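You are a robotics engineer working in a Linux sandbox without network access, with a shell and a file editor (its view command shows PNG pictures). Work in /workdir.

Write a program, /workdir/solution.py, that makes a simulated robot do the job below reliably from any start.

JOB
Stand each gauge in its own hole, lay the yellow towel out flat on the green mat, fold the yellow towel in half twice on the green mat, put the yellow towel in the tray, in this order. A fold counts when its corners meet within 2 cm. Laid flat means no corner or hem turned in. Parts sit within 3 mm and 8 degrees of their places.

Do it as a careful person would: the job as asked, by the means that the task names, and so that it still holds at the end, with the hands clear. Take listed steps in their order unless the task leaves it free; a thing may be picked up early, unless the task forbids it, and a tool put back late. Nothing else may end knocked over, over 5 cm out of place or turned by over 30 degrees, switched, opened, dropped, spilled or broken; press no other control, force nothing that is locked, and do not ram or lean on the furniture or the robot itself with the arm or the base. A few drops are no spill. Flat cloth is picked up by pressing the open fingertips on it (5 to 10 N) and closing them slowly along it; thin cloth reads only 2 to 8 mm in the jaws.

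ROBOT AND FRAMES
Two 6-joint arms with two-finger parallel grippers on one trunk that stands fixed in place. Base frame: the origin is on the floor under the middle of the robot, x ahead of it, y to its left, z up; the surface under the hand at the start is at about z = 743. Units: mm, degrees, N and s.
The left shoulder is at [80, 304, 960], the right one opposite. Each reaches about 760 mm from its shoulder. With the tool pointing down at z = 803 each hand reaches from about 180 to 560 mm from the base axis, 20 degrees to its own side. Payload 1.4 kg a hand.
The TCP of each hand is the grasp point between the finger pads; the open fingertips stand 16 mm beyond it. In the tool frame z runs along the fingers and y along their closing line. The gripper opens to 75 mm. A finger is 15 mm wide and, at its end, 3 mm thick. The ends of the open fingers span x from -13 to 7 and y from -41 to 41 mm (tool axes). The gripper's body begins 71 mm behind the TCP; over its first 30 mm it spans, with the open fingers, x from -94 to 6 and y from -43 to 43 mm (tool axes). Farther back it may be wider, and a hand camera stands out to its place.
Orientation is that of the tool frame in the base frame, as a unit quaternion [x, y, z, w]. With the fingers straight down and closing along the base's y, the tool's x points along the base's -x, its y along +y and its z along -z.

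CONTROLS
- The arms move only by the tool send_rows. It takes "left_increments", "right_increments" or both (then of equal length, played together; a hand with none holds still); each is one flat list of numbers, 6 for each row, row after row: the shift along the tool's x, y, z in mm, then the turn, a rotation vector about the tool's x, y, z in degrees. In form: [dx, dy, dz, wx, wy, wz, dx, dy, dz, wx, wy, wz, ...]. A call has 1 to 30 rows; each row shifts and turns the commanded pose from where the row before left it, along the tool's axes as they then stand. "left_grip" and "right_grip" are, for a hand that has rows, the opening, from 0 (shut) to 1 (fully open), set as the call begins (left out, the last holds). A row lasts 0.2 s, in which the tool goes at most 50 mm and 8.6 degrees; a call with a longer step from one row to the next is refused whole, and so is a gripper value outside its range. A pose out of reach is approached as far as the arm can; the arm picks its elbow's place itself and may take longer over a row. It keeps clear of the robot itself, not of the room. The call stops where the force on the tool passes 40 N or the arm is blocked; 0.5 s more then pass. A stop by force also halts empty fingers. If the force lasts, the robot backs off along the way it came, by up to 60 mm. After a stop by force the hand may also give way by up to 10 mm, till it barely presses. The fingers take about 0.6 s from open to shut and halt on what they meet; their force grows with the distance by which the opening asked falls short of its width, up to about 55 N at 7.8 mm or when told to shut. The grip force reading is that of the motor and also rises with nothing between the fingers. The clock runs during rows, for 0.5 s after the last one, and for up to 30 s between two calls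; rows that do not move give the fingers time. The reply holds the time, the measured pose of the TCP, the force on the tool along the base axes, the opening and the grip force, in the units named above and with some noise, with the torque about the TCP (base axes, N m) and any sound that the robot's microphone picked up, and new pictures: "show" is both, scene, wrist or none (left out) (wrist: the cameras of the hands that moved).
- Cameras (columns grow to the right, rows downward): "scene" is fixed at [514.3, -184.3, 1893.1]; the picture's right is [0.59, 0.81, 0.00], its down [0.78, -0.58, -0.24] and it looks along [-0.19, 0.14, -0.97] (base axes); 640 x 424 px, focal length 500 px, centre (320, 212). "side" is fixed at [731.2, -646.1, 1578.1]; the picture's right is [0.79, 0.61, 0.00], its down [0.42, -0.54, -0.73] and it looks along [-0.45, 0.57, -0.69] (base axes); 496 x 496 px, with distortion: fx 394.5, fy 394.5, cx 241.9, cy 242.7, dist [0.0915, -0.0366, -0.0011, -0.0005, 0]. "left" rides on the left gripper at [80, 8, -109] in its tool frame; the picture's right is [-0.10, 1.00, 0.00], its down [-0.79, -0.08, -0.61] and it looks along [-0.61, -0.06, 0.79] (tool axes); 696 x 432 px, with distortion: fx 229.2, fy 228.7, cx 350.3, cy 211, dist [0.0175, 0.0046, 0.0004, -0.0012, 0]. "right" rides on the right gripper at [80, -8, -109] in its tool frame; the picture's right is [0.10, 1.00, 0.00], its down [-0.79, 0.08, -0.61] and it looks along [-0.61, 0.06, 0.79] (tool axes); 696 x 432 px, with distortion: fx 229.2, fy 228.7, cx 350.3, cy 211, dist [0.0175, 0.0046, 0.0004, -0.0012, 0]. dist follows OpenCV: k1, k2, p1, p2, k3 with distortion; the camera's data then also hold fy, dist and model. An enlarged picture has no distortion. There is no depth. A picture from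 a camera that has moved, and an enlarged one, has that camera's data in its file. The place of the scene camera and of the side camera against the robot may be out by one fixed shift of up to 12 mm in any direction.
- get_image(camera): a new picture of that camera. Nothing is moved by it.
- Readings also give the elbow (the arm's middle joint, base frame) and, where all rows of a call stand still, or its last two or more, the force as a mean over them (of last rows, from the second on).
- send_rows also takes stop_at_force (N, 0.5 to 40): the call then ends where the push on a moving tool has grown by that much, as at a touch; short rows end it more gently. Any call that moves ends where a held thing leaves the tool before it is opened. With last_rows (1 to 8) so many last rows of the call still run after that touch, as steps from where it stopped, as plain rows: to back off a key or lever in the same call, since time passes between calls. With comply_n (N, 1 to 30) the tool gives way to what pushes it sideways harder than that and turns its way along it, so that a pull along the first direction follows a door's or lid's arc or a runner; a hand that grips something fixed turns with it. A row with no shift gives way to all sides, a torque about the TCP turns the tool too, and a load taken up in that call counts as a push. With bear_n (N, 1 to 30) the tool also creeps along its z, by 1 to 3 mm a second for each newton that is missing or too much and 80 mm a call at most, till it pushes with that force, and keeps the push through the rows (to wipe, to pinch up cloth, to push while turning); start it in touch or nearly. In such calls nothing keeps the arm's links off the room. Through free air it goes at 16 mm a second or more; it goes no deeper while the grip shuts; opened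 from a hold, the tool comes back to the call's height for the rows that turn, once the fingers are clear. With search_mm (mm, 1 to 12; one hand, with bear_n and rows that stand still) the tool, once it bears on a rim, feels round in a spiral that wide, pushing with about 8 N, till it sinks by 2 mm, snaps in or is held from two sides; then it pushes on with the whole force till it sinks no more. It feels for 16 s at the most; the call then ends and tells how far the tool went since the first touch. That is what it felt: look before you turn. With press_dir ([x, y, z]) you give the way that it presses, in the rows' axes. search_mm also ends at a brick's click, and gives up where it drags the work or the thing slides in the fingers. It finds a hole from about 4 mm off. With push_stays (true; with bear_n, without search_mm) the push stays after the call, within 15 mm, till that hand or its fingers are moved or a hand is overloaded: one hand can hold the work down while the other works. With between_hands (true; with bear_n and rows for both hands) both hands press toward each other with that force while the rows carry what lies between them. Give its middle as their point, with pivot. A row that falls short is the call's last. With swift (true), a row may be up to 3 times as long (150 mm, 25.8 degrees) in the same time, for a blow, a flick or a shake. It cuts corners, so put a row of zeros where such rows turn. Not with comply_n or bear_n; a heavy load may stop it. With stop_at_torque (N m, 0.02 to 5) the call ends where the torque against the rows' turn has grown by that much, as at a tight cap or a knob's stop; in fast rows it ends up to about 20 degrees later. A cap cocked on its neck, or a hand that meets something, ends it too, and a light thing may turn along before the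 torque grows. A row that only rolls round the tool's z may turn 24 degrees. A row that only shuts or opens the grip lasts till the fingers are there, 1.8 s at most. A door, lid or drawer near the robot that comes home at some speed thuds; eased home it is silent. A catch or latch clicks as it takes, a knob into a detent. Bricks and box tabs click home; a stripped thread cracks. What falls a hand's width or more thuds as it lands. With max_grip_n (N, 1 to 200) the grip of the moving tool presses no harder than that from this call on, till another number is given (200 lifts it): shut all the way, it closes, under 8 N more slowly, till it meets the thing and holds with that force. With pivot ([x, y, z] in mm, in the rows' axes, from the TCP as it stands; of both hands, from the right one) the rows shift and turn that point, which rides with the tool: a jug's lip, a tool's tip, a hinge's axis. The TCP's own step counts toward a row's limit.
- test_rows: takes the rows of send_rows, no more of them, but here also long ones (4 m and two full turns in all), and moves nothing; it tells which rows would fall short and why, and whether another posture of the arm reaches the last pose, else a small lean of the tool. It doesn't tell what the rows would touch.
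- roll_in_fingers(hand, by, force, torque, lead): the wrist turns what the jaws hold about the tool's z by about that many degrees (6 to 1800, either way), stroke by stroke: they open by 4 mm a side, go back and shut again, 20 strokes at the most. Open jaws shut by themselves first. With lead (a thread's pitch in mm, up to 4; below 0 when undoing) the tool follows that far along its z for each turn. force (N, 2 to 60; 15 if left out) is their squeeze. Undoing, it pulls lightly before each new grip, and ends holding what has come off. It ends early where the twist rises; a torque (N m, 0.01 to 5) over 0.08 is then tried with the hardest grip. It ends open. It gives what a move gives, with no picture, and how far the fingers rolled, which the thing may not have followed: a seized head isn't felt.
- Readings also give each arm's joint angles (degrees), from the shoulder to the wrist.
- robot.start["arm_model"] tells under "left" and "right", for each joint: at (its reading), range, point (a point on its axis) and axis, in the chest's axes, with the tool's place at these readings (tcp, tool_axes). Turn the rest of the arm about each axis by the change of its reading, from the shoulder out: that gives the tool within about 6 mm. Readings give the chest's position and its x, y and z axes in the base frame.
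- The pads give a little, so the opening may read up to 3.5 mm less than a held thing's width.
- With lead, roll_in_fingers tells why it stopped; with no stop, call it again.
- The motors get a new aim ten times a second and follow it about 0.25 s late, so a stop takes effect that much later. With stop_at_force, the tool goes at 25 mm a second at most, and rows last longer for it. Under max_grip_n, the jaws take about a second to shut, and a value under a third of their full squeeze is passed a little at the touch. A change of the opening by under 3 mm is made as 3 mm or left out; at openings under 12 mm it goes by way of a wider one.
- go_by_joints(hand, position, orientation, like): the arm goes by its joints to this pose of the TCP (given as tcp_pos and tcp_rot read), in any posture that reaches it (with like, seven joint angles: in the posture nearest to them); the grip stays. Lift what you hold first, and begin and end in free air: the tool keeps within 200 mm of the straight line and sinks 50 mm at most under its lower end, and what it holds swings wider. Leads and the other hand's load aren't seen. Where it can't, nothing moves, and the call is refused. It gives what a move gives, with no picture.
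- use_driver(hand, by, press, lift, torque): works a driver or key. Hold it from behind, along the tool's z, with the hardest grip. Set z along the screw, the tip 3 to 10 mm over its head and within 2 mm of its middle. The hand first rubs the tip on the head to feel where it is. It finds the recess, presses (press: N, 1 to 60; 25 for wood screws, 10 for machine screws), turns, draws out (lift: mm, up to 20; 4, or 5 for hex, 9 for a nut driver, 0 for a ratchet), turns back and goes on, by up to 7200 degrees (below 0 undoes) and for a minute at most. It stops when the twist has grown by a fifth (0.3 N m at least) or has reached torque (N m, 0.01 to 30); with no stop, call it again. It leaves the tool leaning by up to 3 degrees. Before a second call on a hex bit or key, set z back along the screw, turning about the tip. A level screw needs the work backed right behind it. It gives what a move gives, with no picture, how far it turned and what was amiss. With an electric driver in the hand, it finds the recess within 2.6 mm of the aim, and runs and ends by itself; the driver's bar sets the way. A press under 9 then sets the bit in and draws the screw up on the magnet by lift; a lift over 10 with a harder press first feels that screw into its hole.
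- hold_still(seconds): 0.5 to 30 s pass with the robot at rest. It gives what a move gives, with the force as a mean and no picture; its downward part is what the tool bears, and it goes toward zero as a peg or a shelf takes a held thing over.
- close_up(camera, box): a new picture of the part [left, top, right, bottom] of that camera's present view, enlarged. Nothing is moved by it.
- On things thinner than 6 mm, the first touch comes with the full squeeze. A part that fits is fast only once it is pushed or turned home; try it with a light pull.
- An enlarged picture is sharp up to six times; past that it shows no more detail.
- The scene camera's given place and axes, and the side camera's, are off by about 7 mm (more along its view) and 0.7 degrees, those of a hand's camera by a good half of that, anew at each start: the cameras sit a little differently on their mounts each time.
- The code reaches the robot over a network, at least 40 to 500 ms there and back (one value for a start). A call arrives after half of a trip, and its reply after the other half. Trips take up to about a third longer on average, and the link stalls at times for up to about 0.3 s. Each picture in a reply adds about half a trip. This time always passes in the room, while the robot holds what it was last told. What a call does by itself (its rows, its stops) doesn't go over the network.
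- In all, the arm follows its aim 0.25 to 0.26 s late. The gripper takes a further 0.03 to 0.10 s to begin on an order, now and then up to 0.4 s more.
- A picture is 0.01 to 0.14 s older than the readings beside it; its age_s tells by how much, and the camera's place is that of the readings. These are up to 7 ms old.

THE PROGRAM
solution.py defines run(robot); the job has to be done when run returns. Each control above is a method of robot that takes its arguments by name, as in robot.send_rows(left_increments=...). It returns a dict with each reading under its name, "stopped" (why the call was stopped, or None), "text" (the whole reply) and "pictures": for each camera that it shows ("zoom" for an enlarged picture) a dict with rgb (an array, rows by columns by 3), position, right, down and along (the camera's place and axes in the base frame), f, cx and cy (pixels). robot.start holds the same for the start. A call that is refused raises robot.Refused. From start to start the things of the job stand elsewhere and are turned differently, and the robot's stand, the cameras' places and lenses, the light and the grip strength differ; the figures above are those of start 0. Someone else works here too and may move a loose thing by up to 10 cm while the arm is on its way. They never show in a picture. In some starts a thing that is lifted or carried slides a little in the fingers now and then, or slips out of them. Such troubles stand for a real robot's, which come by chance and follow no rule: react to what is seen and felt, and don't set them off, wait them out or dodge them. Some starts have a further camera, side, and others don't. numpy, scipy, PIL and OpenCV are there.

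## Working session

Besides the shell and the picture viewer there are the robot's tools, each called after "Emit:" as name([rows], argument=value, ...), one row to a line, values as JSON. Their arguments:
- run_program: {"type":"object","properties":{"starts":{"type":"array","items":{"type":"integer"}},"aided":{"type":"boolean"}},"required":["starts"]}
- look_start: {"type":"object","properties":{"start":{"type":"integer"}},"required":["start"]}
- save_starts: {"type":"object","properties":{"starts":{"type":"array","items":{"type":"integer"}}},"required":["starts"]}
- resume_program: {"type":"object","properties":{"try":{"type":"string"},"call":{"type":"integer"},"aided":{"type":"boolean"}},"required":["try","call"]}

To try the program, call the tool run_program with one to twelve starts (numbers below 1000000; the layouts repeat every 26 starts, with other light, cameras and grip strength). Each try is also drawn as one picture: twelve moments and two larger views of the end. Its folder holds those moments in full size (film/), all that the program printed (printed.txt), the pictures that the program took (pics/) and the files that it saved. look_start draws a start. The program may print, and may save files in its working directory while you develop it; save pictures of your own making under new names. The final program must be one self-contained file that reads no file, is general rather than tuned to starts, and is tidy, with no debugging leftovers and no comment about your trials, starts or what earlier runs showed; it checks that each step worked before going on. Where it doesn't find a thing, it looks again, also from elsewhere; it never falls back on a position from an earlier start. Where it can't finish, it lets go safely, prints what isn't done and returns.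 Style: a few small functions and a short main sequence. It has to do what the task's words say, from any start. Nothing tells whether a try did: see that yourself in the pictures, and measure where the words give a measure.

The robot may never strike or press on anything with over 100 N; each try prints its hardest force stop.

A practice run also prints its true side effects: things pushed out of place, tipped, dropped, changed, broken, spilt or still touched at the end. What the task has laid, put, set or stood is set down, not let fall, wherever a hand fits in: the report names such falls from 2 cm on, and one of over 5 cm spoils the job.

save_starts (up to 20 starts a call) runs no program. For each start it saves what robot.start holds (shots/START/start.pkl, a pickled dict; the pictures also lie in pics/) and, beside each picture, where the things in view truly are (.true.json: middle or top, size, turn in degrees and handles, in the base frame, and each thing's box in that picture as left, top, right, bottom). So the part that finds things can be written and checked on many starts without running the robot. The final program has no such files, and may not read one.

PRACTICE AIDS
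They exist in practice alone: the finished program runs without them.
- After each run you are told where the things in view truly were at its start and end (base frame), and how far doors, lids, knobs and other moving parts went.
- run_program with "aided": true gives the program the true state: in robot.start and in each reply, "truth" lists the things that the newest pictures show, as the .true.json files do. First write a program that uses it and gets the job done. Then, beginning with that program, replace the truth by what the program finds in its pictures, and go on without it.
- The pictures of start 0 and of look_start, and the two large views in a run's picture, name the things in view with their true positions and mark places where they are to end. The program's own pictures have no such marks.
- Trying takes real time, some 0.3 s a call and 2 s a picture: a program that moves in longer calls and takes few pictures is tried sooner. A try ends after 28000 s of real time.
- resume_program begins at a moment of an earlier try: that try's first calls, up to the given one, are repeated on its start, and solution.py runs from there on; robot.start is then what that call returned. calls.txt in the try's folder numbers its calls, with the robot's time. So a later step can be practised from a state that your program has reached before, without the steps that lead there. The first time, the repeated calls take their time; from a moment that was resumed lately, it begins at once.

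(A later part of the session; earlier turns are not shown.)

Emit:
run_program(starts=[4,18,25,9,21,14,20,8,5,13,24,19], aided=true)

```text
start 4: the program ran to its end; ended at 329 s after 151 calls; force stops 0; side effects: none; picture: runs/128_start4/film.png
truly, at the start (base frame, mm): oak block middle [679.0, 353.0, 755.0], turned 178.0 degrees; sixteen millimetre gauge middle [439.0, 467.0, 771.0], turned 74.0 degrees; twenty millimetre gauge middle [564.0, 293.0, 771.0], turned 139.0 degrees; twenty-four millimetre gauge middle [562.0, 474.0, 771.0], turned -24.0 degrees; twenty-eight millimetre gauge middle [441.0, 277.0, 771.0], turned -48.0 degrees; thirty-two millimetre gauge middle [380.0, 414.0, 771.0], turned -161.0 degrees; thirty-six millimetre gauge middle [448.0, 389.0, 771.0], turned 69.0 degrees; forty millimetre gauge middle [522.0, 356.0, 771.0], turned -177.0 degrees; yellow towel middle [391.0, -194.0, 760.0], its own corners [[364.0, -223.0, 744.0], [447.0, -329.0, 769.0], [454.0, -222.0, 744.0], [340.0, -50.0, 744.0]], 31% lying open; green mat top [555.0, -50.0, 743.0], turned -90.0 degrees; tray top [470.0, -435.0, 744.0], turned -90.0 degrees; tray middle [470.0, -435.0, 755.0], turned -90.0 degrees
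truly, at the end (base frame, mm): oak block middle [679.0, 353.0, 755.0], turned 178.0 degrees; sixteen millimetre gauge middle [439.0, 467.0, 771.0], turned 74.0 degrees; twenty millimetre gauge middle [564.0, 293.0, 771.0], turned 139.0 degrees; twenty-four millimetre gauge middle [562.0, 474.0, 771.0], turned -24.0 degrees; twenty-eight millimetre gauge middle [441.0, 277.0, 771.0], turned -48.0 degrees; thirty-two millimetre gauge middle [380.0, 414.0, 771.0], turned -161.0 degrees; thirty-six millimetre gauge middle [448.0, 389.0, 771.0], turned 69.0 degrees; forty millimetre gauge middle [522.0, 356.0, 771.0], turned -177.0 degrees; yellow towel middle [443.0, -96.0, 746.0], its own corners [[303.0, -274.0, 753.0], [559.0, -271.0, 744.0], [548.0, 98.0, 744.0], [311.0, 96.0, 750.0]], 93% lying open; green mat top [555.0, -50.0, 743.0], turned -90.0 degrees; tray top [470.0, -435.0, 744.0], turned -90.0 degrees; tray middle [470.0, -435.0, 755.0], turned -90.0 degrees
[17 21s] calib [555.5 -51.   -0.1] 0.69 5 5
real 760 cpu 6

start 18: the program ran to its end; ended at 391 s after 167 calls; force stops 0; side effects: none; picture: runs/128_start18/film.png
truly, at the start (base frame, mm): oak block middle [654.0, 356.0, 755.0], turned 4.0 degrees; sixteen millimetre gauge middle [326.0, 376.0, 771.0], turned -113.0 degrees; twenty millimetre gauge middle [506.0, 305.0, 771.0], turned 110.0 degrees; twenty-four millimetre gauge middle [402.0, 252.0, 771.0], turned 33.0 degrees; twenty-eight millimetre gauge middle [395.0, 340.0, 771.0], turned 58.0 degrees; thirty-two millimetre gauge middle [411.0, 416.0, 771.0], turned 69.0 degrees; thirty-six millimetre gauge middle [311.0, 284.0, 771.0], turned -136.0 degrees; forty millimetre gauge middle [575.0, 499.0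, 771.0], turned -34.0 degrees; yellow towel middle [402.0, -143.0, 766.0], its own corners [[401.0, -181.0, 744.0], [500.0, -185.0, 784.0], [496.0, -116.0, 744.0], [310.0, -54.0, 744.0]], 23% lying open; green mat top [555.0, -50.0, 743.0], turned -90.0 degrees; tray top [470.0, -435.0, 744.0], turned -90.0 degrees; tray middle [470.0, -435.0, 755.0], turned -90.0 degrees
truly, at the end (base frame, mm): oak block middle [654.0, 356.0, 755.0], turned 4.0 degrees; sixteen millimetre gauge middle [326.0, 376.0, 771.0], turned -113.0 degrees; twenty millimetre gauge middle [506.0, 305.0, 771.0], turned 110.0 degrees; twenty-four millimetre gauge middle [402.0, 252.0, 771.0], turned 33.0 degrees; twenty-eight millimetre gauge middle [395.0, 340.0, 771.0], turned 58.0 degrees; thirty-two millimetre gauge middle [411.0, 416.0, 771.0], turned 69.0 degrees; thirty-six millimetre gauge middle [311.0, 284.0, 771.0], turned -136.0 degrees; forty millimetre gauge middle [575.0, 499.0, 771.0], turned -34.0 degrees; yellow towel middle [428.0, -78.0, 746.0], its own corners [[329.0, -226.0, 744.0], [563.0, -242.0, 744.0], [526.0, 129.0, 746.0], [289.0, 63.0, 746.0]], 90% lying open; green mat top [555.0, -50.0, 743.0], turned -90.0 degrees; tray top [470.0, -435.0, 744.0], turned -90.0 degrees; tray middle [470.0, -435.0, 755.0], turned -90.0 degrees
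[17 27s] calib [555.5 -48.9   0.3] 0.65 5 5
[99 225s] STOPPED stopped in row 4 (right hand): the held thing left the tool; the commanded pose is now the measured one
real 861 cpu 7

start 25: the program ran to its end; ended at 394 s after 166 calls; force stops 0; side effects: none; picture: runs/128_start25/film.png
truly, at the start (base frame, mm): oak block middle [584.0, 365.0, 755.0], turned -110.0 degrees; sixteen millimetre gauge middle [235.0, 425.0, 771.0], turned 38.0 degrees; twenty millimetre gauge middle [236.0, 368.0, 771.0], turned 34.0 degrees; twenty-four millimetre gauge middle [280.0, 504.0, 771.0], turned 166.0 degrees; twenty-eight millimetre gauge middle [338.0, 452.0, 771.0], turned -9.0 degrees; thirty-two millimetre gauge middle [333.0, 382.0, 771.0], turned -82.0 degrees; thirty-six millimetre gauge middle [367.0, 545.0, 771.0], turned 23.0 degrees; forty millimetre gauge middle [469.0, 497.0, 771.0], turned 180.0 degrees; yellow towel middle [327.0, -130.0, 765.0], its own corners [[326.0, -179.0, 744.0], [428.0, -179.0, 745.0], [435.0, -139.0, 744.0], [258.0, -18.0, 744.0]], 27% lying open; green mat top [455.0, 0.0, 743.0], turned -90.0 degrees; tray top [370.0, -385.0, 744.0], turned -90.0 degrees
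truly, at the end (base frame, mm): oak block middle [584.0, 365.0, 755.0], turned -110.0 degrees; sixteen millimetre gauge middle [235.0, 425.0, 771.0], turned 38.0 degrees; twenty millimetre gauge middle [236.0, 368.0, 771.0], turned 34.0 degrees; twenty-four millimetre gauge middle [280.0, 504.0, 771.0], turned 166.0 degrees; twenty-eight millimetre gauge middle [338.0, 452.0, 771.0], turned -9.0 degrees; thirty-two millimetre gauge middle [333.0, 382.0, 771.0], turned -82.0 degrees; thirty-six millimetre gauge middle [367.0, 545.0, 771.0], turned 23.0 degrees; forty millimetre gauge middle [469.0, 497.0, 771.0], turned 180.0 degrees; yellow towel middle [439.0, -4.0, 747.0], its own corners [[632.0, -140.0, 744.0], [596.0, 103.0, 744.0], [259.0, 117.0, 754.0], [283.0, -126.0, 744.0]], 89% lying open; green mat top [455.0, 0.0, 743.0], turned -90.0 degrees; tray top [370.0, -385.0, 744.0], turned -90.0 degrees; tray middle [370.0, -385.0, 755.0], turned -90.0 degrees
[17 26s] calib [456.2   0.2  -0.2] 0.7 5 5
[47 100s] STOPPED stopped in row 1 (left hand): the arm was blocked (arm near the other arm); the commanded pose is now the measured one
[133 308s] held back dict_values([np.float64(74.81167223793545), np.float64(78.32276274812818)])
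real 895 cpu 8

start 9: the program ran to its end; ended at 396 s after 164 calls; force stops 0; side effects: none; picture: runs/128_start9/film.png
truly, at the start (base frame, mm): oak block middle [623.0, 356.0, 755.0], turned 174.0 degrees; sixteen millimetre gauge middle [505.0, 402.0, 771.0], turned -143.0 degrees; twenty millimetre gauge middle [260.0, 389.0, 771.0], turned 98.0 degrees; twenty-four millimetre gauge middle [387.0, 244.0, 771.0], turned -121.0 degrees; twenty-eight millimetre gauge middle [447.0, 334.0, 771.0], turned 179.0 degrees; thirty-two millimetre gauge middle [266.0, 295.0, 771.0], turned -159.0 degrees; thirty-six millimetre gauge middle [344.0, 436.0, 771.0], turned -134.0 degrees; forty millimetre gauge middle [528.0, 252.0, 771.0], turned 72.0 degrees; yellow towel middle [338.0, -208.0, 766.0], its own corners [[337.0, -263.0, 744.0], [457.0, -216.0, 744.0], [428.0, -170.0, 744.0], [237.0, -149.0, 743.0]], 25% lying open; green mat top [505.0, -50.0, 743.0], turned -90.0 degrees; tray top [420.0, -435.0, 744.0], turned -90.0 degrees
truly, at the end (base frame, mm): oak block middle [623.0, 356.0, 755.0], turned 174.0 degrees; sixteen millimetre gauge middle [505.0, 402.0, 771.0], turned -143.0 degrees; twenty millimetre gauge middle [260.0, 389.0, 771.0], turned 98.0 degrees; twenty-four millimetre gauge middle [387.0, 244.0, 771.0], turned -121.0 degrees; twenty-eight millimetre gauge middle [447.0, 334.0, 771.0], turned 179.0 degrees; thirty-two millimetre gauge middle [266.0, 295.0, 771.0], turned -159.0 degrees; thirty-six millimetre gauge middle [344.0, 436.0, 771.0], turned -134.0 degrees; forty millimetre gauge middle [528.0, 252.0, 771.0], turned 72.0 degrees; yellow towel middle [446.0, -88.0, 746.0], its own corners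 [[311.0, 104.0, 746.0], [578.0, 75.0, 755.0], [587.0, -274.0, 744.0], [324.0, -274.0, 758.0]], 93% lying open; green mat top [505.0, -50.0, 743.0], turned -90.0 degrees; tray top [420.0, -435.0, 744.0], turned -90.0 degrees; tray middle [420.0, -435.0, 755.0], turned -90.0 degrees
[17 27s] calib [507.4 -49.    0.3] 0.68 5 5
[87 203s] held back dict_values([np.float64(21.47276287029472), np.float64(4.465146691356274)])
real 843 cpu 7

start 21: the program ran to its end; ended at 414 s after 197 calls; force stops 0; side effects: none; picture: runs/128_start21/film.png
truly, at the start (base frame, mm): oak block middle [641.0, 298.0, 755.0], turned -139.0 degrees; sixteen millimetre gauge middle [316.0, 264.0, 771.0], turned 17.0 degrees; twenty millimetre gauge middle [375.0, 238.0, 771.0], turned -155.0 degrees; twenty-four millimetre gauge middle [466.0, 347.0, 771.0], turned -46.0 degrees; twenty-eight millimetre gauge middle [422.0, 399.0, 771.0], turned -29.0 degrees; thirty-two millimetre gauge middle [458.0, 259.0, 771.0], turned -6.0 degrees; thirty-six millimetre gauge middle [374.0, 339.0, 771.0], turned 162.0 degrees; forty millimetre gauge middle [275.0, 338.0, 771.0], turned -12.0 degrees; yellow towel middle [305.0, -127.0, 764.0], its own corners [[293.0, -176.0, 748.0], [398.0, -192.0, 744.0], [414.0, -125.0, 744.0], [266.0, -23.0, 744.0]], 27% lying open; green mat top [505.0, -50.0, 743.0], turned -90.0 degrees; tray top [420.0, -435.0, 744.0], turned -90.0 degrees
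truly, at the end (base frame, mm): oak block middle [641.0, 298.0, 755.0], turned -139.0 degrees; sixteen millimetre gauge middle [316.0, 264.0, 771.0], turned 17.0 degrees; twenty millimetre gauge middle [375.0, 238.0, 771.0], turned -155.0 degrees; twenty-four millimetre gauge middle [466.0, 347.0, 771.0], turned -46.0 degrees; twenty-eight millimetre gauge middle [422.0, 399.0, 771.0], turned -29.0 degrees; thirty-two millimetre gauge middle [458.0, 259.0, 771.0], turned -6.0 degrees; thirty-six millimetre gauge middle [374.0, 339.0, 771.0], turned 162.0 degrees; forty millimetre gauge middle [275.0, 338.0, 771.0], turned -12.0 degrees; yellow towel middle [436.0, -93.0, 746.0], its own corners [[542.0, -297.0, 744.0], [300.0, -260.0, 767.0], [322.0, 109.0, 750.0], [575.0, 85.0, 744.0]], 92% lying open; green mat top [505.0, -50.0, 743.0], turned -90.0 degrees; tray top [420.0, -435.0, 744.0], turned -90.0 degrees; tray middle [420.0, -435.0, 755.0], turned -90.0 degrees
[17 21s] calib [507.3 -51.   -0. ] 0.68 5 5
real 934 cpu 9

start 14: the program ran to its end; ended at 403 s after 179 calls; force stops 0; side effects: none; picture: runs/128_start14/film.png
truly, at the start (base frame, mm): oak block middle [480.0, 310.0, 755.0], turned -90.0 degrees; sixteen millimetre gauge middle [331.0, 239.0, 771.0], turned 147.0 degrees; twenty millimetre gauge middle [354.0, 301.0, 771.0], turned -41.0 degrees; twenty-four millimetre gauge middle [447.0, 463.0, 771.0], turned -56.0 degrees; twenty-eight millimetre gauge middle [229.0, 248.0, 771.0], turned -18.0 degrees; thirty-two millimetre gauge middle [360.0, 461.0, 771.0], turned -87.0 degrees; thirty-six millimetre gauge middle [217.0, 347.0, 771.0], turned -41.0 degrees; forty millimetre gauge middle [287.0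, 422.0, 771.0], turned 168.0 degrees; yellow towel middle [275.0, -215.0, 760.0], its own corners [[267.0, -260.0, 744.0], [363.0, -304.0, 771.0], [371.0, -223.0, 744.0], [193.0, -87.0, 743.0]], 30% lying open; green mat top [455.0, -50.0, 743.0], turned -90.0 degrees; tray top [370.0, -435.0, 744.0], turned -90.0 degrees
truly, at the end (base frame, mm): oak block middle [480.0, 310.0, 755.0], turned -90.0 degrees; sixteen millimetre gauge middle [331.0, 239.0, 771.0], turned 147.0 degrees; twenty millimetre gauge middle [354.0, 301.0, 771.0], turned -41.0 degrees; twenty-four millimetre gauge middle [447.0, 463.0, 771.0], turned -56.0 degrees; twenty-eight millimetre gauge middle [229.0, 248.0, 771.0], turned -18.0 degrees; thirty-two millimetre gauge middle [360.0, 461.0, 771.0], turned -87.0 degrees; thirty-six millimetre gauge middle [217.0, 347.0, 771.0], turned -41.0 degrees; forty millimetre gauge middle [287.0, 422.0, 771.0], turned 168.0 degrees; yellow towel middle [407.0, -107.0, 746.0], its own corners [[502.0, -324.0, 746.0], [292.0, -250.0, 744.0], [299.0, 104.0, 752.0], [561.0, 59.0, 758.0]], 92% lying open; green mat top [455.0, -50.0, 743.0], turned -90.0 degrees; tray top [370.0, -435.0, 744.0], turned -90.0 degrees; tray middle [370.0, -435.0, 755.0], turned -90.0 degrees
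[17 24s] calib [456.5 -50.4  -0.3] 0.72 5 5
[102 227s] held back dict_values([np.float64(28.17200593280848), np.float64(42.854075734890216)])
[106 231s] held back dict_values([np.float64(12.427939465215367), np.float64(18.66275620368583)])
real 943 cpu 8

start 20: the program ran to its end; ended at 347 s after 161 calls; force stops 0; side effects: none; picture: runs/128_start20/film.png
truly, at the start (base frame, mm): oak block middle [712.0, 334.0, 755.0], turned 16.0 degrees; sixteen millimetre gauge middle [353.0, 384.0, 771.0], turned 157.0 degrees; twenty millimetre gauge middle [357.0, 318.0, 771.0], turned 133.0 degrees; twenty-four millimetre gauge middle [567.0, 433.0, 771.0], turned -64.0 degrees; twenty-eight millimetre gauge middle [503.0, 395.0, 771.0], turned -7.0 degrees; thirty-two millimetre gauge middle [360.0, 442.0, 771.0], turned -31.0 degrees; thirty-six millimetre gauge middle [410.0, 261.0, 771.0], turned 115.0 degrees; forty millimetre gauge middle [487.0, 273.0, 771.0], turned -135.0 degrees; yellow towel middle [409.0, -160.0, 763.0], its own corners [[421.0, -202.0, 744.0], [522.0, -185.0, 744.0], [536.0, -138.0, 744.0], [307.0, -67.0, 744.0]], 29% lying open; green mat top [555.0, -50.0, 743.0], turned -90.0 degrees; tray top [470.0, -435.0, 744.0], turned -90.0 degrees
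truly, at the end (base frame, mm): oak block middle [712.0, 334.0, 755.0], turned 16.0 degrees; sixteen millimetre gauge middle [353.0, 384.0, 771.0], turned 157.0 degrees; twenty millimetre gauge middle [357.0, 318.0, 771.0], turned 133.0 degrees; twenty-four millimetre gauge middle [567.0, 433.0, 771.0], turned -64.0 degrees; twenty-eight millimetre gauge middle [503.0, 395.0, 771.0], turned -7.0 degrees; thirty-two millimetre gauge middle [360.0, 442.0, 771.0], turned -31.0 degrees; thirty-six millimetre gauge middle [410.0, 261.0, 771.0], turned 115.0 degrees; forty millimetre gauge middle [487.0, 273.0, 771.0], turned -135.0 degrees; yellow towel middle [438.0, -70.0, 745.0], its own corners [[536.0, 147.0, 744.0], [284.0, 75.0, 741.0], [333.0, -283.0, 744.0], [600.0, -242.0, 744.0]], 97% lying open; green mat top [555.0, -50.0, 743.0], turned -90.0 degrees; tray top [470.0, -435.0, 744.0], turned -90.0 degrees; tray middle [470.0, -435.0, 755.0], turned -90.0 degrees
[17 24s] calib [557.9 -49.8   0.1] 0.67 5 5
real 754 cpu 7

start 8: the program ran to its end; ended at 374 s after 177 calls; force stops 0; side effects: none; picture: runs/128_start8/film.png
truly, at the start (base frame, mm): oak block middle [532.0, 297.0, 755.0], turned -72.0 degrees; sixteen millimetre gauge middle [416.0, 358.0, 771.0], turned -154.0 degrees; twenty millimetre gauge middle [356.0, 326.0, 771.0], turned -8.0 degrees; twenty-four millimetre gauge middle [359.0, 259.0, 771.0], turned -20.0 degrees; twenty-eight millimetre gauge middle [295.0, 363.0, 771.0], turned 137.0 degrees; thirty-two millimetre gauge middle [416.0, 302.0, 771.0], turned 71.0 degrees; thirty-six millimetre gauge middle [380.0, 416.0, 771.0], turned 33.0 degrees; forty millimetre gauge middle [601.0, 451.0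, 771.0], turned -25.0 degrees; yellow towel middle [364.0, -148.0, 764.0], its own corners [[345.0, -200.0, 744.0], [413.0, -244.0, 757.0], [444.0, -191.0, 744.0], [337.0, 3.0, 744.0]], 27% lying open; green mat top [505.0, -50.0, 743.0], turned -90.0 degrees; tray top [420.0, -435.0, 744.0], turned -90.0 degrees
truly, at the end (base frame, mm): oak block middle [532.0, 297.0, 755.0], turned -72.0 degrees; sixteen millimetre gauge middle [416.0, 358.0, 771.0], turned -154.0 degrees; twenty millimetre gauge middle [356.0, 326.0, 771.0], turned -8.0 degrees; twenty-four millimetre gauge middle [359.0, 259.0, 771.0], turned -20.0 degrees; twenty-eight millimetre gauge middle [295.0, 363.0, 771.0], turned 137.0 degrees; thirty-two millimetre gauge middle [416.0, 302.0, 771.0], turned 71.0 degrees; thirty-six millimetre gauge middle [380.0, 416.0, 771.0], turned 33.0 degrees; forty millimetre gauge middle [601.0, 451.0, 771.0], turned -25.0 degrees; yellow towel middle [471.0, -63.0, 747.0], its own corners [[604.0, -196.0, 747.0], [376.0, -245.0, 755.0], [331.0, 121.0, 744.0], [592.0, 96.0, 744.0]], 87% lying open; green mat top [505.0, -50.0, 743.0], turned -90.0 degrees; tray top [420.0, -435.0, 744.0], turned -90.0 degrees; tray middle [420.0, -435.0, 755.0], turned -90.0 degrees
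[17 20s] calib [505.8 -50.2  -0.2] 0.65 5 5
real 847 cpu 8

start 5: the program ran to its end; ended at 420 s after 189 calls; force stops 0; side effects: none; picture: runs/128_start5/film.png
truly, at the start (base frame, mm): oak block middle [611.0, 345.0, 755.0], turned 42.0 degrees; sixteen millimetre gauge middle [448.0, 433.0, 771.0], turned -42.0 degrees; twenty millimetre gauge middle [328.0, 221.0, 771.0], turned 70.0 degrees; twenty-four millimetre gauge middle [300.0, 270.0, 771.0], turned -142.0 degrees; twenty-eight millimetre gauge middle [396.0, 407.0, 771.0], turned -97.0 degrees; thirty-two millimetre gauge middle [401.0, 265.0, 771.0], turned -100.0 degrees; thirty-six millimetre gauge middle [371.0, 339.0, 771.0], turned 86.0 degrees; forty millimetre gauge middle [374.0, 499.0, 771.0], turned -69.0 degrees; yellow towel middle [331.0, -192.0, 763.0], its own corners [[317.0, -240.0, 744.0], [427.0, -219.0, 773.0], [438.0, -172.0, 744.0], [235.0, -97.0, 743.0]], 27% lying open; green mat top [505.0, -50.0, 743.0], turned -90.0 degrees; tray top [420.0, -435.0, 744.0], turned -90.0 degrees; tray middle [420.0, -435.0, 755.0], turned -90.0 degrees
truly, at the end (base frame, mm): oak block middle [611.0, 345.0, 755.0], turned 42.0 degrees; sixteen millimetre gauge middle [448.0, 433.0, 771.0], turned -42.0 degrees; twenty millimetre gauge middle [328.0, 221.0, 771.0], turned 70.0 degrees; twenty-four millimetre gauge middle [300.0, 270.0, 771.0], turned -142.0 degrees; twenty-eight millimetre gauge middle [396.0, 407.0, 771.0], turned -97.0 degrees; thirty-two millimetre gauge middle [401.0, 265.0, 771.0], turned -100.0 degrees; thirty-six millimetre gauge middle [371.0, 339.0, 771.0], turned 86.0 degrees; forty millimetre gauge middle [374.0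, 499.0, 771.0], turned -69.0 degrees; yellow towel middle [448.0, -28.0, 745.0], its own corners [[266.0, 122.0, 746.0], [252.0, -142.0, 759.0], [639.0, -171.0, 745.0], [636.0, 85.0, 744.0]], 96% lying open; green mat top [505.0, -50.0, 743.0], turned -90.0 degrees; tray top [420.0, -435.0, 744.0], turned -90.0 degrees; tray middle [420.0, -435.0, 755.0], turned -90.0 degrees
[17 24s] calib [506.4 -50.1   0.1] 0.64 5 5
[129 278s] STOPPED stopped in row 19 (left hand): the arm was blocked (arm near the other arm); the commanded pose is now the measured one
real 1016 cpu 9

start 13: the program ran to its end; ended at 398 s after 168 calls; force stops 0; side effects: none; picture: runs/128_start13/film.png
truly, at the start (base frame, mm): oak block middle [553.0, 317.0, 755.0], turned 92.0 degrees; sixteen millimetre gauge middle [440.0, 242.0, 771.0], turned -73.0 degrees; twenty millimetre gauge middle [310.0, 320.0, 771.0], turned 160.0 degrees; twenty-four millimetre gauge middle [392.0, 318.0, 771.0], turned 79.0 degrees; twenty-eight millimetre gauge middle [457.0, 431.0, 771.0], turned -36.0 degrees; thirty-two millimetre gauge middle [310.0, 250.0, 771.0], turned 96.0 degrees; thirty-six millimetre gauge middle [358.0, 398.0, 771.0], turned -135.0 degrees; forty millimetre gauge middle [450.0, 342.0, 771.0], turned 140.0 degrees; yellow towel middle [435.0, -195.0, 763.0], its own corners [[442.0, -240.0, 744.0], [541.0, -229.0, 744.0], [540.0, -217.0, 744.0], [363.0, -87.0, 744.0]], 27% lying open; green mat top [555.0, -50.0, 743.0], turned -90.0 degrees; tray top [470.0, -435.0, 744.0], turned -90.0 degrees
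truly, at the end (base frame, mm): oak block middle [553.0, 317.0, 755.0], turned 92.0 degrees; sixteen millimetre gauge middle [440.0, 242.0, 771.0], turned -73.0 degrees; twenty millimetre gauge middle [310.0, 320.0, 771.0], turned 160.0 degrees; twenty-four millimetre gauge middle [392.0, 318.0, 771.0], turned 79.0 degrees; twenty-eight millimetre gauge middle [457.0, 431.0, 771.0], turned -36.0 degrees; thirty-two millimetre gauge middle [310.0, 250.0, 771.0], turned 96.0 degrees; thirty-six millimetre gauge middle [358.0, 398.0, 771.0], turned -135.0 degrees; forty millimetre gauge middle [450.0, 342.0, 771.0], turned 140.0 degrees; yellow towel middle [434.0, -76.0, 745.0], its own corners [[311.0, -269.0, 744.0], [573.0, -237.0, 744.0], [521.0, 113.0, 744.0], [304.0, 91.0, 744.0]], 96% lying open; green mat top [555.0, -50.0, 743.0], turned -90.0 degrees; tray top [470.0, -435.0, 744.0], turned -90.0 degrees; tray middle [470.0, -435.0, 755.0], turned -90.0 degrees
[17 26s] calib [556.5 -50.4   0.1] 0.68 4 5
real 867 cpu 8

start 24: the program ran to its end; ended at 396 s after 179 calls; force stops 0; side effects: none; picture: runs/128_start24/film.png
truly, at the start (base frame, mm): oak block middle [618.0, 367.0, 755.0], turned 105.0 degrees; sixteen millimetre gauge middle [373.0, 470.0, 771.0], turned 168.0 degrees; twenty millimetre gauge middle [250.0, 310.0, 771.0], turned -94.0 degrees; twenty-four millimetre gauge middle [446.0, 297.0, 771.0], turned -175.0 degrees; twenty-eight millimetre gauge middle [326.0, 430.0, 771.0], turned 32.0 degrees; thirty-two millimetre gauge middle [449.0, 438.0, 771.0], turned -175.0 degrees; thirty-six millimetre gauge middle [324.0, 341.0, 771.0], turned 141.0 degrees; forty millimetre gauge middle [391.0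, 397.0, 771.0], turned 87.0 degrees; yellow towel middle [326.0, -134.0, 765.0], its own corners [[309.0, -179.0, 744.0], [405.0, -208.0, 744.0], [421.0, -183.0, 744.0], [280.0, -5.0, 744.0]], 26% lying open; green mat top [505.0, 0.0, 743.0], turned -90.0 degrees; tray top [420.0, -385.0, 744.0], turned -90.0 degrees; tray middle [420.0, -385.0, 755.0], turned -90.0 degrees
truly, at the end (base frame, mm): oak block middle [618.0, 367.0, 755.0], turned 105.0 degrees; sixteen millimetre gauge middle [373.0, 470.0, 771.0], turned 168.0 degrees; twenty millimetre gauge middle [250.0, 310.0, 771.0], turned -94.0 degrees; twenty-four millimetre gauge middle [446.0, 297.0, 771.0], turned -175.0 degrees; twenty-eight millimetre gauge middle [326.0, 430.0, 771.0], turned 32.0 degrees; thirty-two millimetre gauge middle [449.0, 438.0, 771.0], turned -175.0 degrees; thirty-six millimetre gauge middle [324.0, 341.0, 771.0], turned 141.0 degrees; forty millimetre gauge middle [391.0, 397.0, 771.0], turned 87.0 degrees; yellow towel middle [445.0, -22.0, 745.0], its own corners [[556.0, 187.0, 744.0], [290.0, 148.0, 755.0], [327.0, -227.0, 744.0], [566.0, -174.0, 744.0]], 98% lying open; green mat top [505.0, 0.0, 743.0], turned -90.0 degrees; tray top [420.0, -385.0, 744.0], turned -90.0 degrees; tray middle [420.0, -385.0, 755.0], turned -90.0 degrees
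[17 25s] calib [506.6   0.4  -0.1] 0.7 5 5
[20 31s] side [-13.1   1.3  -6.7  -0.1   0.3  -0.4] 0.54 224
[86 179s] STOPPED stopped in row 4 (left hand): the held thing left the tool; the commanded pose is now the measured one
real 823 cpu 7

start 19: the program ran to its end; ended at 420 s after 187 calls; force stops 0; side effects: none; picture: runs/128_start19/film.png
truly, at the start (base frame, mm): oak block middle [602.0, 281.0, 755.0], turned -19.0 degrees; sixteen millimetre gauge middle [362.0, 372.0, 771.0], turned 145.0 degrees; twenty millimetre gauge middle [465.0, 163.0, 771.0], turned -115.0 degrees; twenty-four millimetre gauge middle [549.0, 158.0, 771.0], turned -159.0 degrees; twenty-eight millimetre gauge middle [358.0, 247.0, 771.0], turned 152.0 degrees; thirty-two millimetre gauge middle [295.0, 219.0, 771.0], turned -92.0 degrees; thirty-six millimetre gauge middle [412.0, 197.0, 771.0], turned 1.0 degrees; forty millimetre gauge middle [616.0, 154.0, 771.0], turned -11.0 degrees; yellow towel middle [363.0, -211.0, 762.0], its own corners [[369.0, -260.0, 744.0], [465.0, -249.0, 744.0], [446.0, -249.0, 749.0], [289.0, -58.0, 744.0]], 31% lying open; green mat top [555.0, -150.0, 743.0], turned -90.0 degrees; tray top [470.0, -535.0, 744.0], turned -90.0 degrees
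truly, at the end (base frame, mm): oak block middle [602.0, 281.0, 755.0], turned -19.0 degrees; sixteen millimetre gauge middle [362.0, 372.0, 771.0], turned 145.0 degrees; twenty millimetre gauge middle [465.0, 163.0, 771.0], turned -115.0 degrees; twenty-four millimetre gauge middle [549.0, 158.0, 771.0], turned -159.0 degrees; twenty-eight millimetre gauge middle [358.0, 247.0, 771.0], turned 152.0 degrees; thirty-two millimetre gauge middle [295.0, 219.0, 771.0], turned -92.0 degrees; thirty-six millimetre gauge middle [412.0, 197.0, 771.0], turned 1.0 degrees; forty millimetre gauge middle [616.0, 154.0, 771.0], turned -11.0 degrees; yellow towel middle [453.0, -174.0, 745.0], its own corners [[338.0, -322.0, 745.0], [559.0, -354.0, 744.0], [595.0, 17.0, 744.0], [330.0, 15.0, 744.0]], 98% lying open; green mat top [555.0, -150.0, 743.0], turned -90.0 degrees; tray top [470.0, -535.0, 744.0], turned -90.0 degrees; tray middle [470.0, -535.0, 755.0], turned -90.0 degrees
[17 20s] calib [ 556.7 -149.6    0.1] 0.72 5 5
[128 279s] STOPPED stopped in row 29 (right hand): the held thing left the tool; the commanded pose is now the measured one
[137 299s] STOPPED stopped in row 8 (left hand): the arm was blocked (arm near the other arm); the commanded pose is now the measured one
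real 958 cpu 9
```

```bash
cd /workdir && ls && wc -l src/*.py && cat final.sh bt.sh && python3 seq.py 128 2>&1 | head -60
```

```text
__pycache__
around.pkl
bl.pkl
bt.sh
build.sh
cal.pkl
cam.py
e2.py
ears.pkl
ed1.py
ed2.py
ed3.py
ed4.py
f2.py
final.py
final.sh
flats.pkl
flats2.pkl
h_hold_ctx15.txt
i_fold_ctx14.txt
k1.py
k2.py
k3.py
k4.py
k5.py
k6.py
k7.py
kin.py
last.py
lays.py
lib.py
mont.py
mv.py
mv2.py
o.sh
off.py
pics
poses.pkl
quarters.pkl
queue.txt
res.sh
runs
s2.py
s3.py
s4.py
s5.py
s6.py
s7.py
s8.py
seq.py
shots
show.py
show2.py
solution.py
src
src_ctx16
src_ctx17
src_ctx3
start0
state
t1.py
t10.py
t11.py
t12.py
t13.py
t14.py
t15.py
t16.py
t17.py
t18.py
t19.py
t2.py
t20.py
t21.py
t22.py
t23.py
t24.py
t25.py
t26.py
t27.py
t28.py
t29.py
t3.py
t30.py
t31.py
t32.py
t33.py
t34.py
t35.py
t36.py
t4.py
t40.py
t41.py
t42.py
t43.py
t44.py
t5.py
t50.py
t51.py
t52.py
t53.py
t6.py
t60.py
t61.py
t62.py
t63.py
t7.py
t70.py
t71.py
t8.py
t80.py
t9.py
t90.py
t91.py
t92.py
tab.py
u1.py
u2.py
u3.py
u4.py
u5.py
v
vs.py
w1.py
w2.py
w3.py
w4.py
w5.py
w6.py
w7.py
   467 src/a_core.py
   132 src/b_calib.py
     7 src/c_plan.py
   173 src/d_see.py
    84 src/dev.py
   491 src/e_gauges.py
   288 src/f_towel.py
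   177 src/g_see.py
   421 src/h_hold.py
   201 src/i_fold.py
    52 src/j_main.py
    87 src/w0.py
    16 src/w1.py
    29 src/w2.py
    80 src/w3.py
    72 src/w4.py
    40 src/w5.py
    25 src/x1.py
    56 src/x2.py
    18 src/x3.py
    55 src/x4.py
    31 src/x5.py
     7 src/x6.py
    25 src/y0.py
    59 src/y1.py
   104 src/y2.py
    21 src/y3.py
    67 src/y4.py
     4 src/z0.py
    32 src/z1.py
    37 src/z10.py
    36 src/z11.py
    52 src/z12.py
    24 src/z13.py
    46 src/z14.py
    58 src/z15.py
    33 src/z16.py
     8 src/z17.py
    20 src/z18.py
    39 src/z19.py
    14 src/z2.py
    47 src/z20.py
    77 src/z21.py
    48 src/z22.py
    54 src/z23.py
    65 src/z24.py
    76 src/z25.py
    35 src/z26.py
    31 src/z27.py
    44 src/z28.py
    11 src/z29.py
     6 src/z3.py
    57 src/z30.py
    65 src/z31.py
    63 src/z32.py
    47 src/z33.py
    15 src/z4.py
     8 src/z5.py
    11 src/z6.py
     8 src/z7.py
     7 src/z8.py
    13 src/z9.py
  4476 total
#!/bin/bash
cd /workdir/src; cat a_core.py b_calib.py c_plan.py d_see.py e_gauges.py g_see.py h_hold.py i_fold.py j_main.py | grep -v '#D$' > ../final.py
cd ..; python3 -m py_compile final.py; python3 -m pyflakes final.py 2>/dev/null; grep -n "OUT\|KEEP\|DEBUG\|TELL\|P\[\|P\.get" final.py; wc final.py; awk 'length>120{print FILENAME": "FNR": "length}' final.py
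#!/bin/bash
./build.sh a_core.py b_calib.py c_plan.py d_see.py e_gauges.py g_see.py h_hold.py i_fold.py j_main.py dev.py y0.py y4.py $1
start4 P (2:39/39/z0 3:25/29/z0) P (3:11/11/z3) T (0:4/12/z14 2:13/10/z14) T (0:13/19/z6 1:19/18/z0 2:21/27/z0 3:8/11/z13) T (0:0/9/z14 2:31/32/z0 3:9/14/z22) T (0:8/14/z9 1:19/32/z0 2:16/24/z0)
start5 P P P (1:11/13/z0 3:42/52/z0) T !Failed_stopped P P (1:22/23/z0 3:7/13/z15)
start8 P P (2:15/27/z0 3:11/12/z0) P (0:48/75/z0 1:18/19/z0 3:11/11/z0) T (0:12/19/z10 1:35/37/z0 2:31/56/z0) T (0:1/19/z11 1:6/29/z10 2:28/28/z7 3:62/89/z21) T (0:48/62/z16 1:48/56/z7 2:26/44/z0 3:11/12/z3) P (0:37/45/z11 1:52/53/z3 2:25/34/z0)
start9 P P (0:11/18/z9 1:14/12/z0 2:30/34/z10) P !Failed_an_arm_ (0:7/7/z11 1:24/25/z7 2:11/11/z25 3:29/27/z0) T (0:24/46/z14 1:20/35/z0 2:15/19/z10 3:17/16/z3) T (1:36/39/z0 2:61/63/z0 3:0/28/z19) T (0:12/13/z14 2:30/33/z11)
start13 P P (1:38/49/z0) T (0:63/119/z12 2:12/13/z10) P (0:11/12/z0 2:16/25/z10) T (1:31/35/z0 3:11/21/z0) T (0:11/35/z26 2:13/19/z11 3:17/26/z4) T (1:17/29/z0 2:25/40/z0 3:22/26/z0)
start14 P (0:18/18/z6 2:25/49/z0 3:49/63/z18) P (0:4/4/z11 1:11/16/z0 3:29/30/z0) P (0:12/16/z0 3:28/44/z0) T !Failed_an_arm_ !Failed_an_arm_ P P (0:18/25/z13 2:25/25/z0 3:1/7/z10) P (0:34/63/z0 2:14/12/z14)
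start18 P P (1:11/12/z0) T (1:13/16/z0 2:37/39/z9 3:26/34/z15) T !Failed_stopped (0:26/36/z0 1:34/41/z0 2:14/17/z13 3:4/9/z10) T (0:6/9/z11 1:16/18/z0 2:10/10/z0 3:26/41/z-3) T (0:28/42/z0 1:15/15/z0 2:15/16/z9) T (0:18/49/z0 1:16/24/z0 2:30/30/z2 3:26/42/z2)
start19 P P (2:19/26/z4 3:12/13/z0) P (0:24/33/z0 1:16/18/z0 3:9/15/z0) T (0:57/99/z1 1:16/18/z9 2:18/23/z4) T !Failed_stopped (0:47/60/z0 1:43/44/z0 2:18/65/z0 3:11/17/z1) P !Failed_stopped (0:47/60/z0 1:43/44/z0 2:18/65/z0 3:11/17/z1) P (0:20/35/z0 3:25/27/z0) P (0:26/49/z1 1:19/36/z0 3:9/14/z0)
start20 P (3:12/16/z0) P (0:19/17/z0 2:12/13/z0 3:36/56/z0) T (0:24/44/z28 1:8/9/z10 2:19/30/z18 3:9/13/z15) T (3:16/14/z0) T (0:29/49/z16 2:21/29/z23 3:13/22/z15) T (3:23/26/z-3)
start21 P P P P (0:56/57/z17 1:59/127/z2) P (0:12/13/z0 2:20/21/z16) P (0:17/17/z18 2:15/17/z0 3:14/24/z25) T (1:14/16/z0 2:12/12/z0 3:13/16/z10) T (0:19/21/z23 1:16/18/z0 2:18/19/z0)
start24 P (0:21/27/z1) P (3:28/33/z0) T !Failed_stopped (3:22/22/z0) T (2:8/12/z13) T (1:14/15/z0 2:12/25/z0 3:20/21/z7) T (0:26/29/z23 2:10/13/z8 3:12/24/z19) T (1:24/48/z0 3:6/8/z11)
start25 P (0:27/35/z1 2:13/12/z4 3:11/11/z0) P !Failed_stopped (0:27/35/z1 2:13/12/z4 3:11/11/z0) P (0:7/16/z0 3:28/51/z0) T !Failed_the_fin (0:15/18/z0 1:17/18/z0 3:28/53/z0) T !Failed_an_arm_ P (0:14/14/z0 1:42/62/z0 2:19/17/z10 3:16/28/z0)
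```

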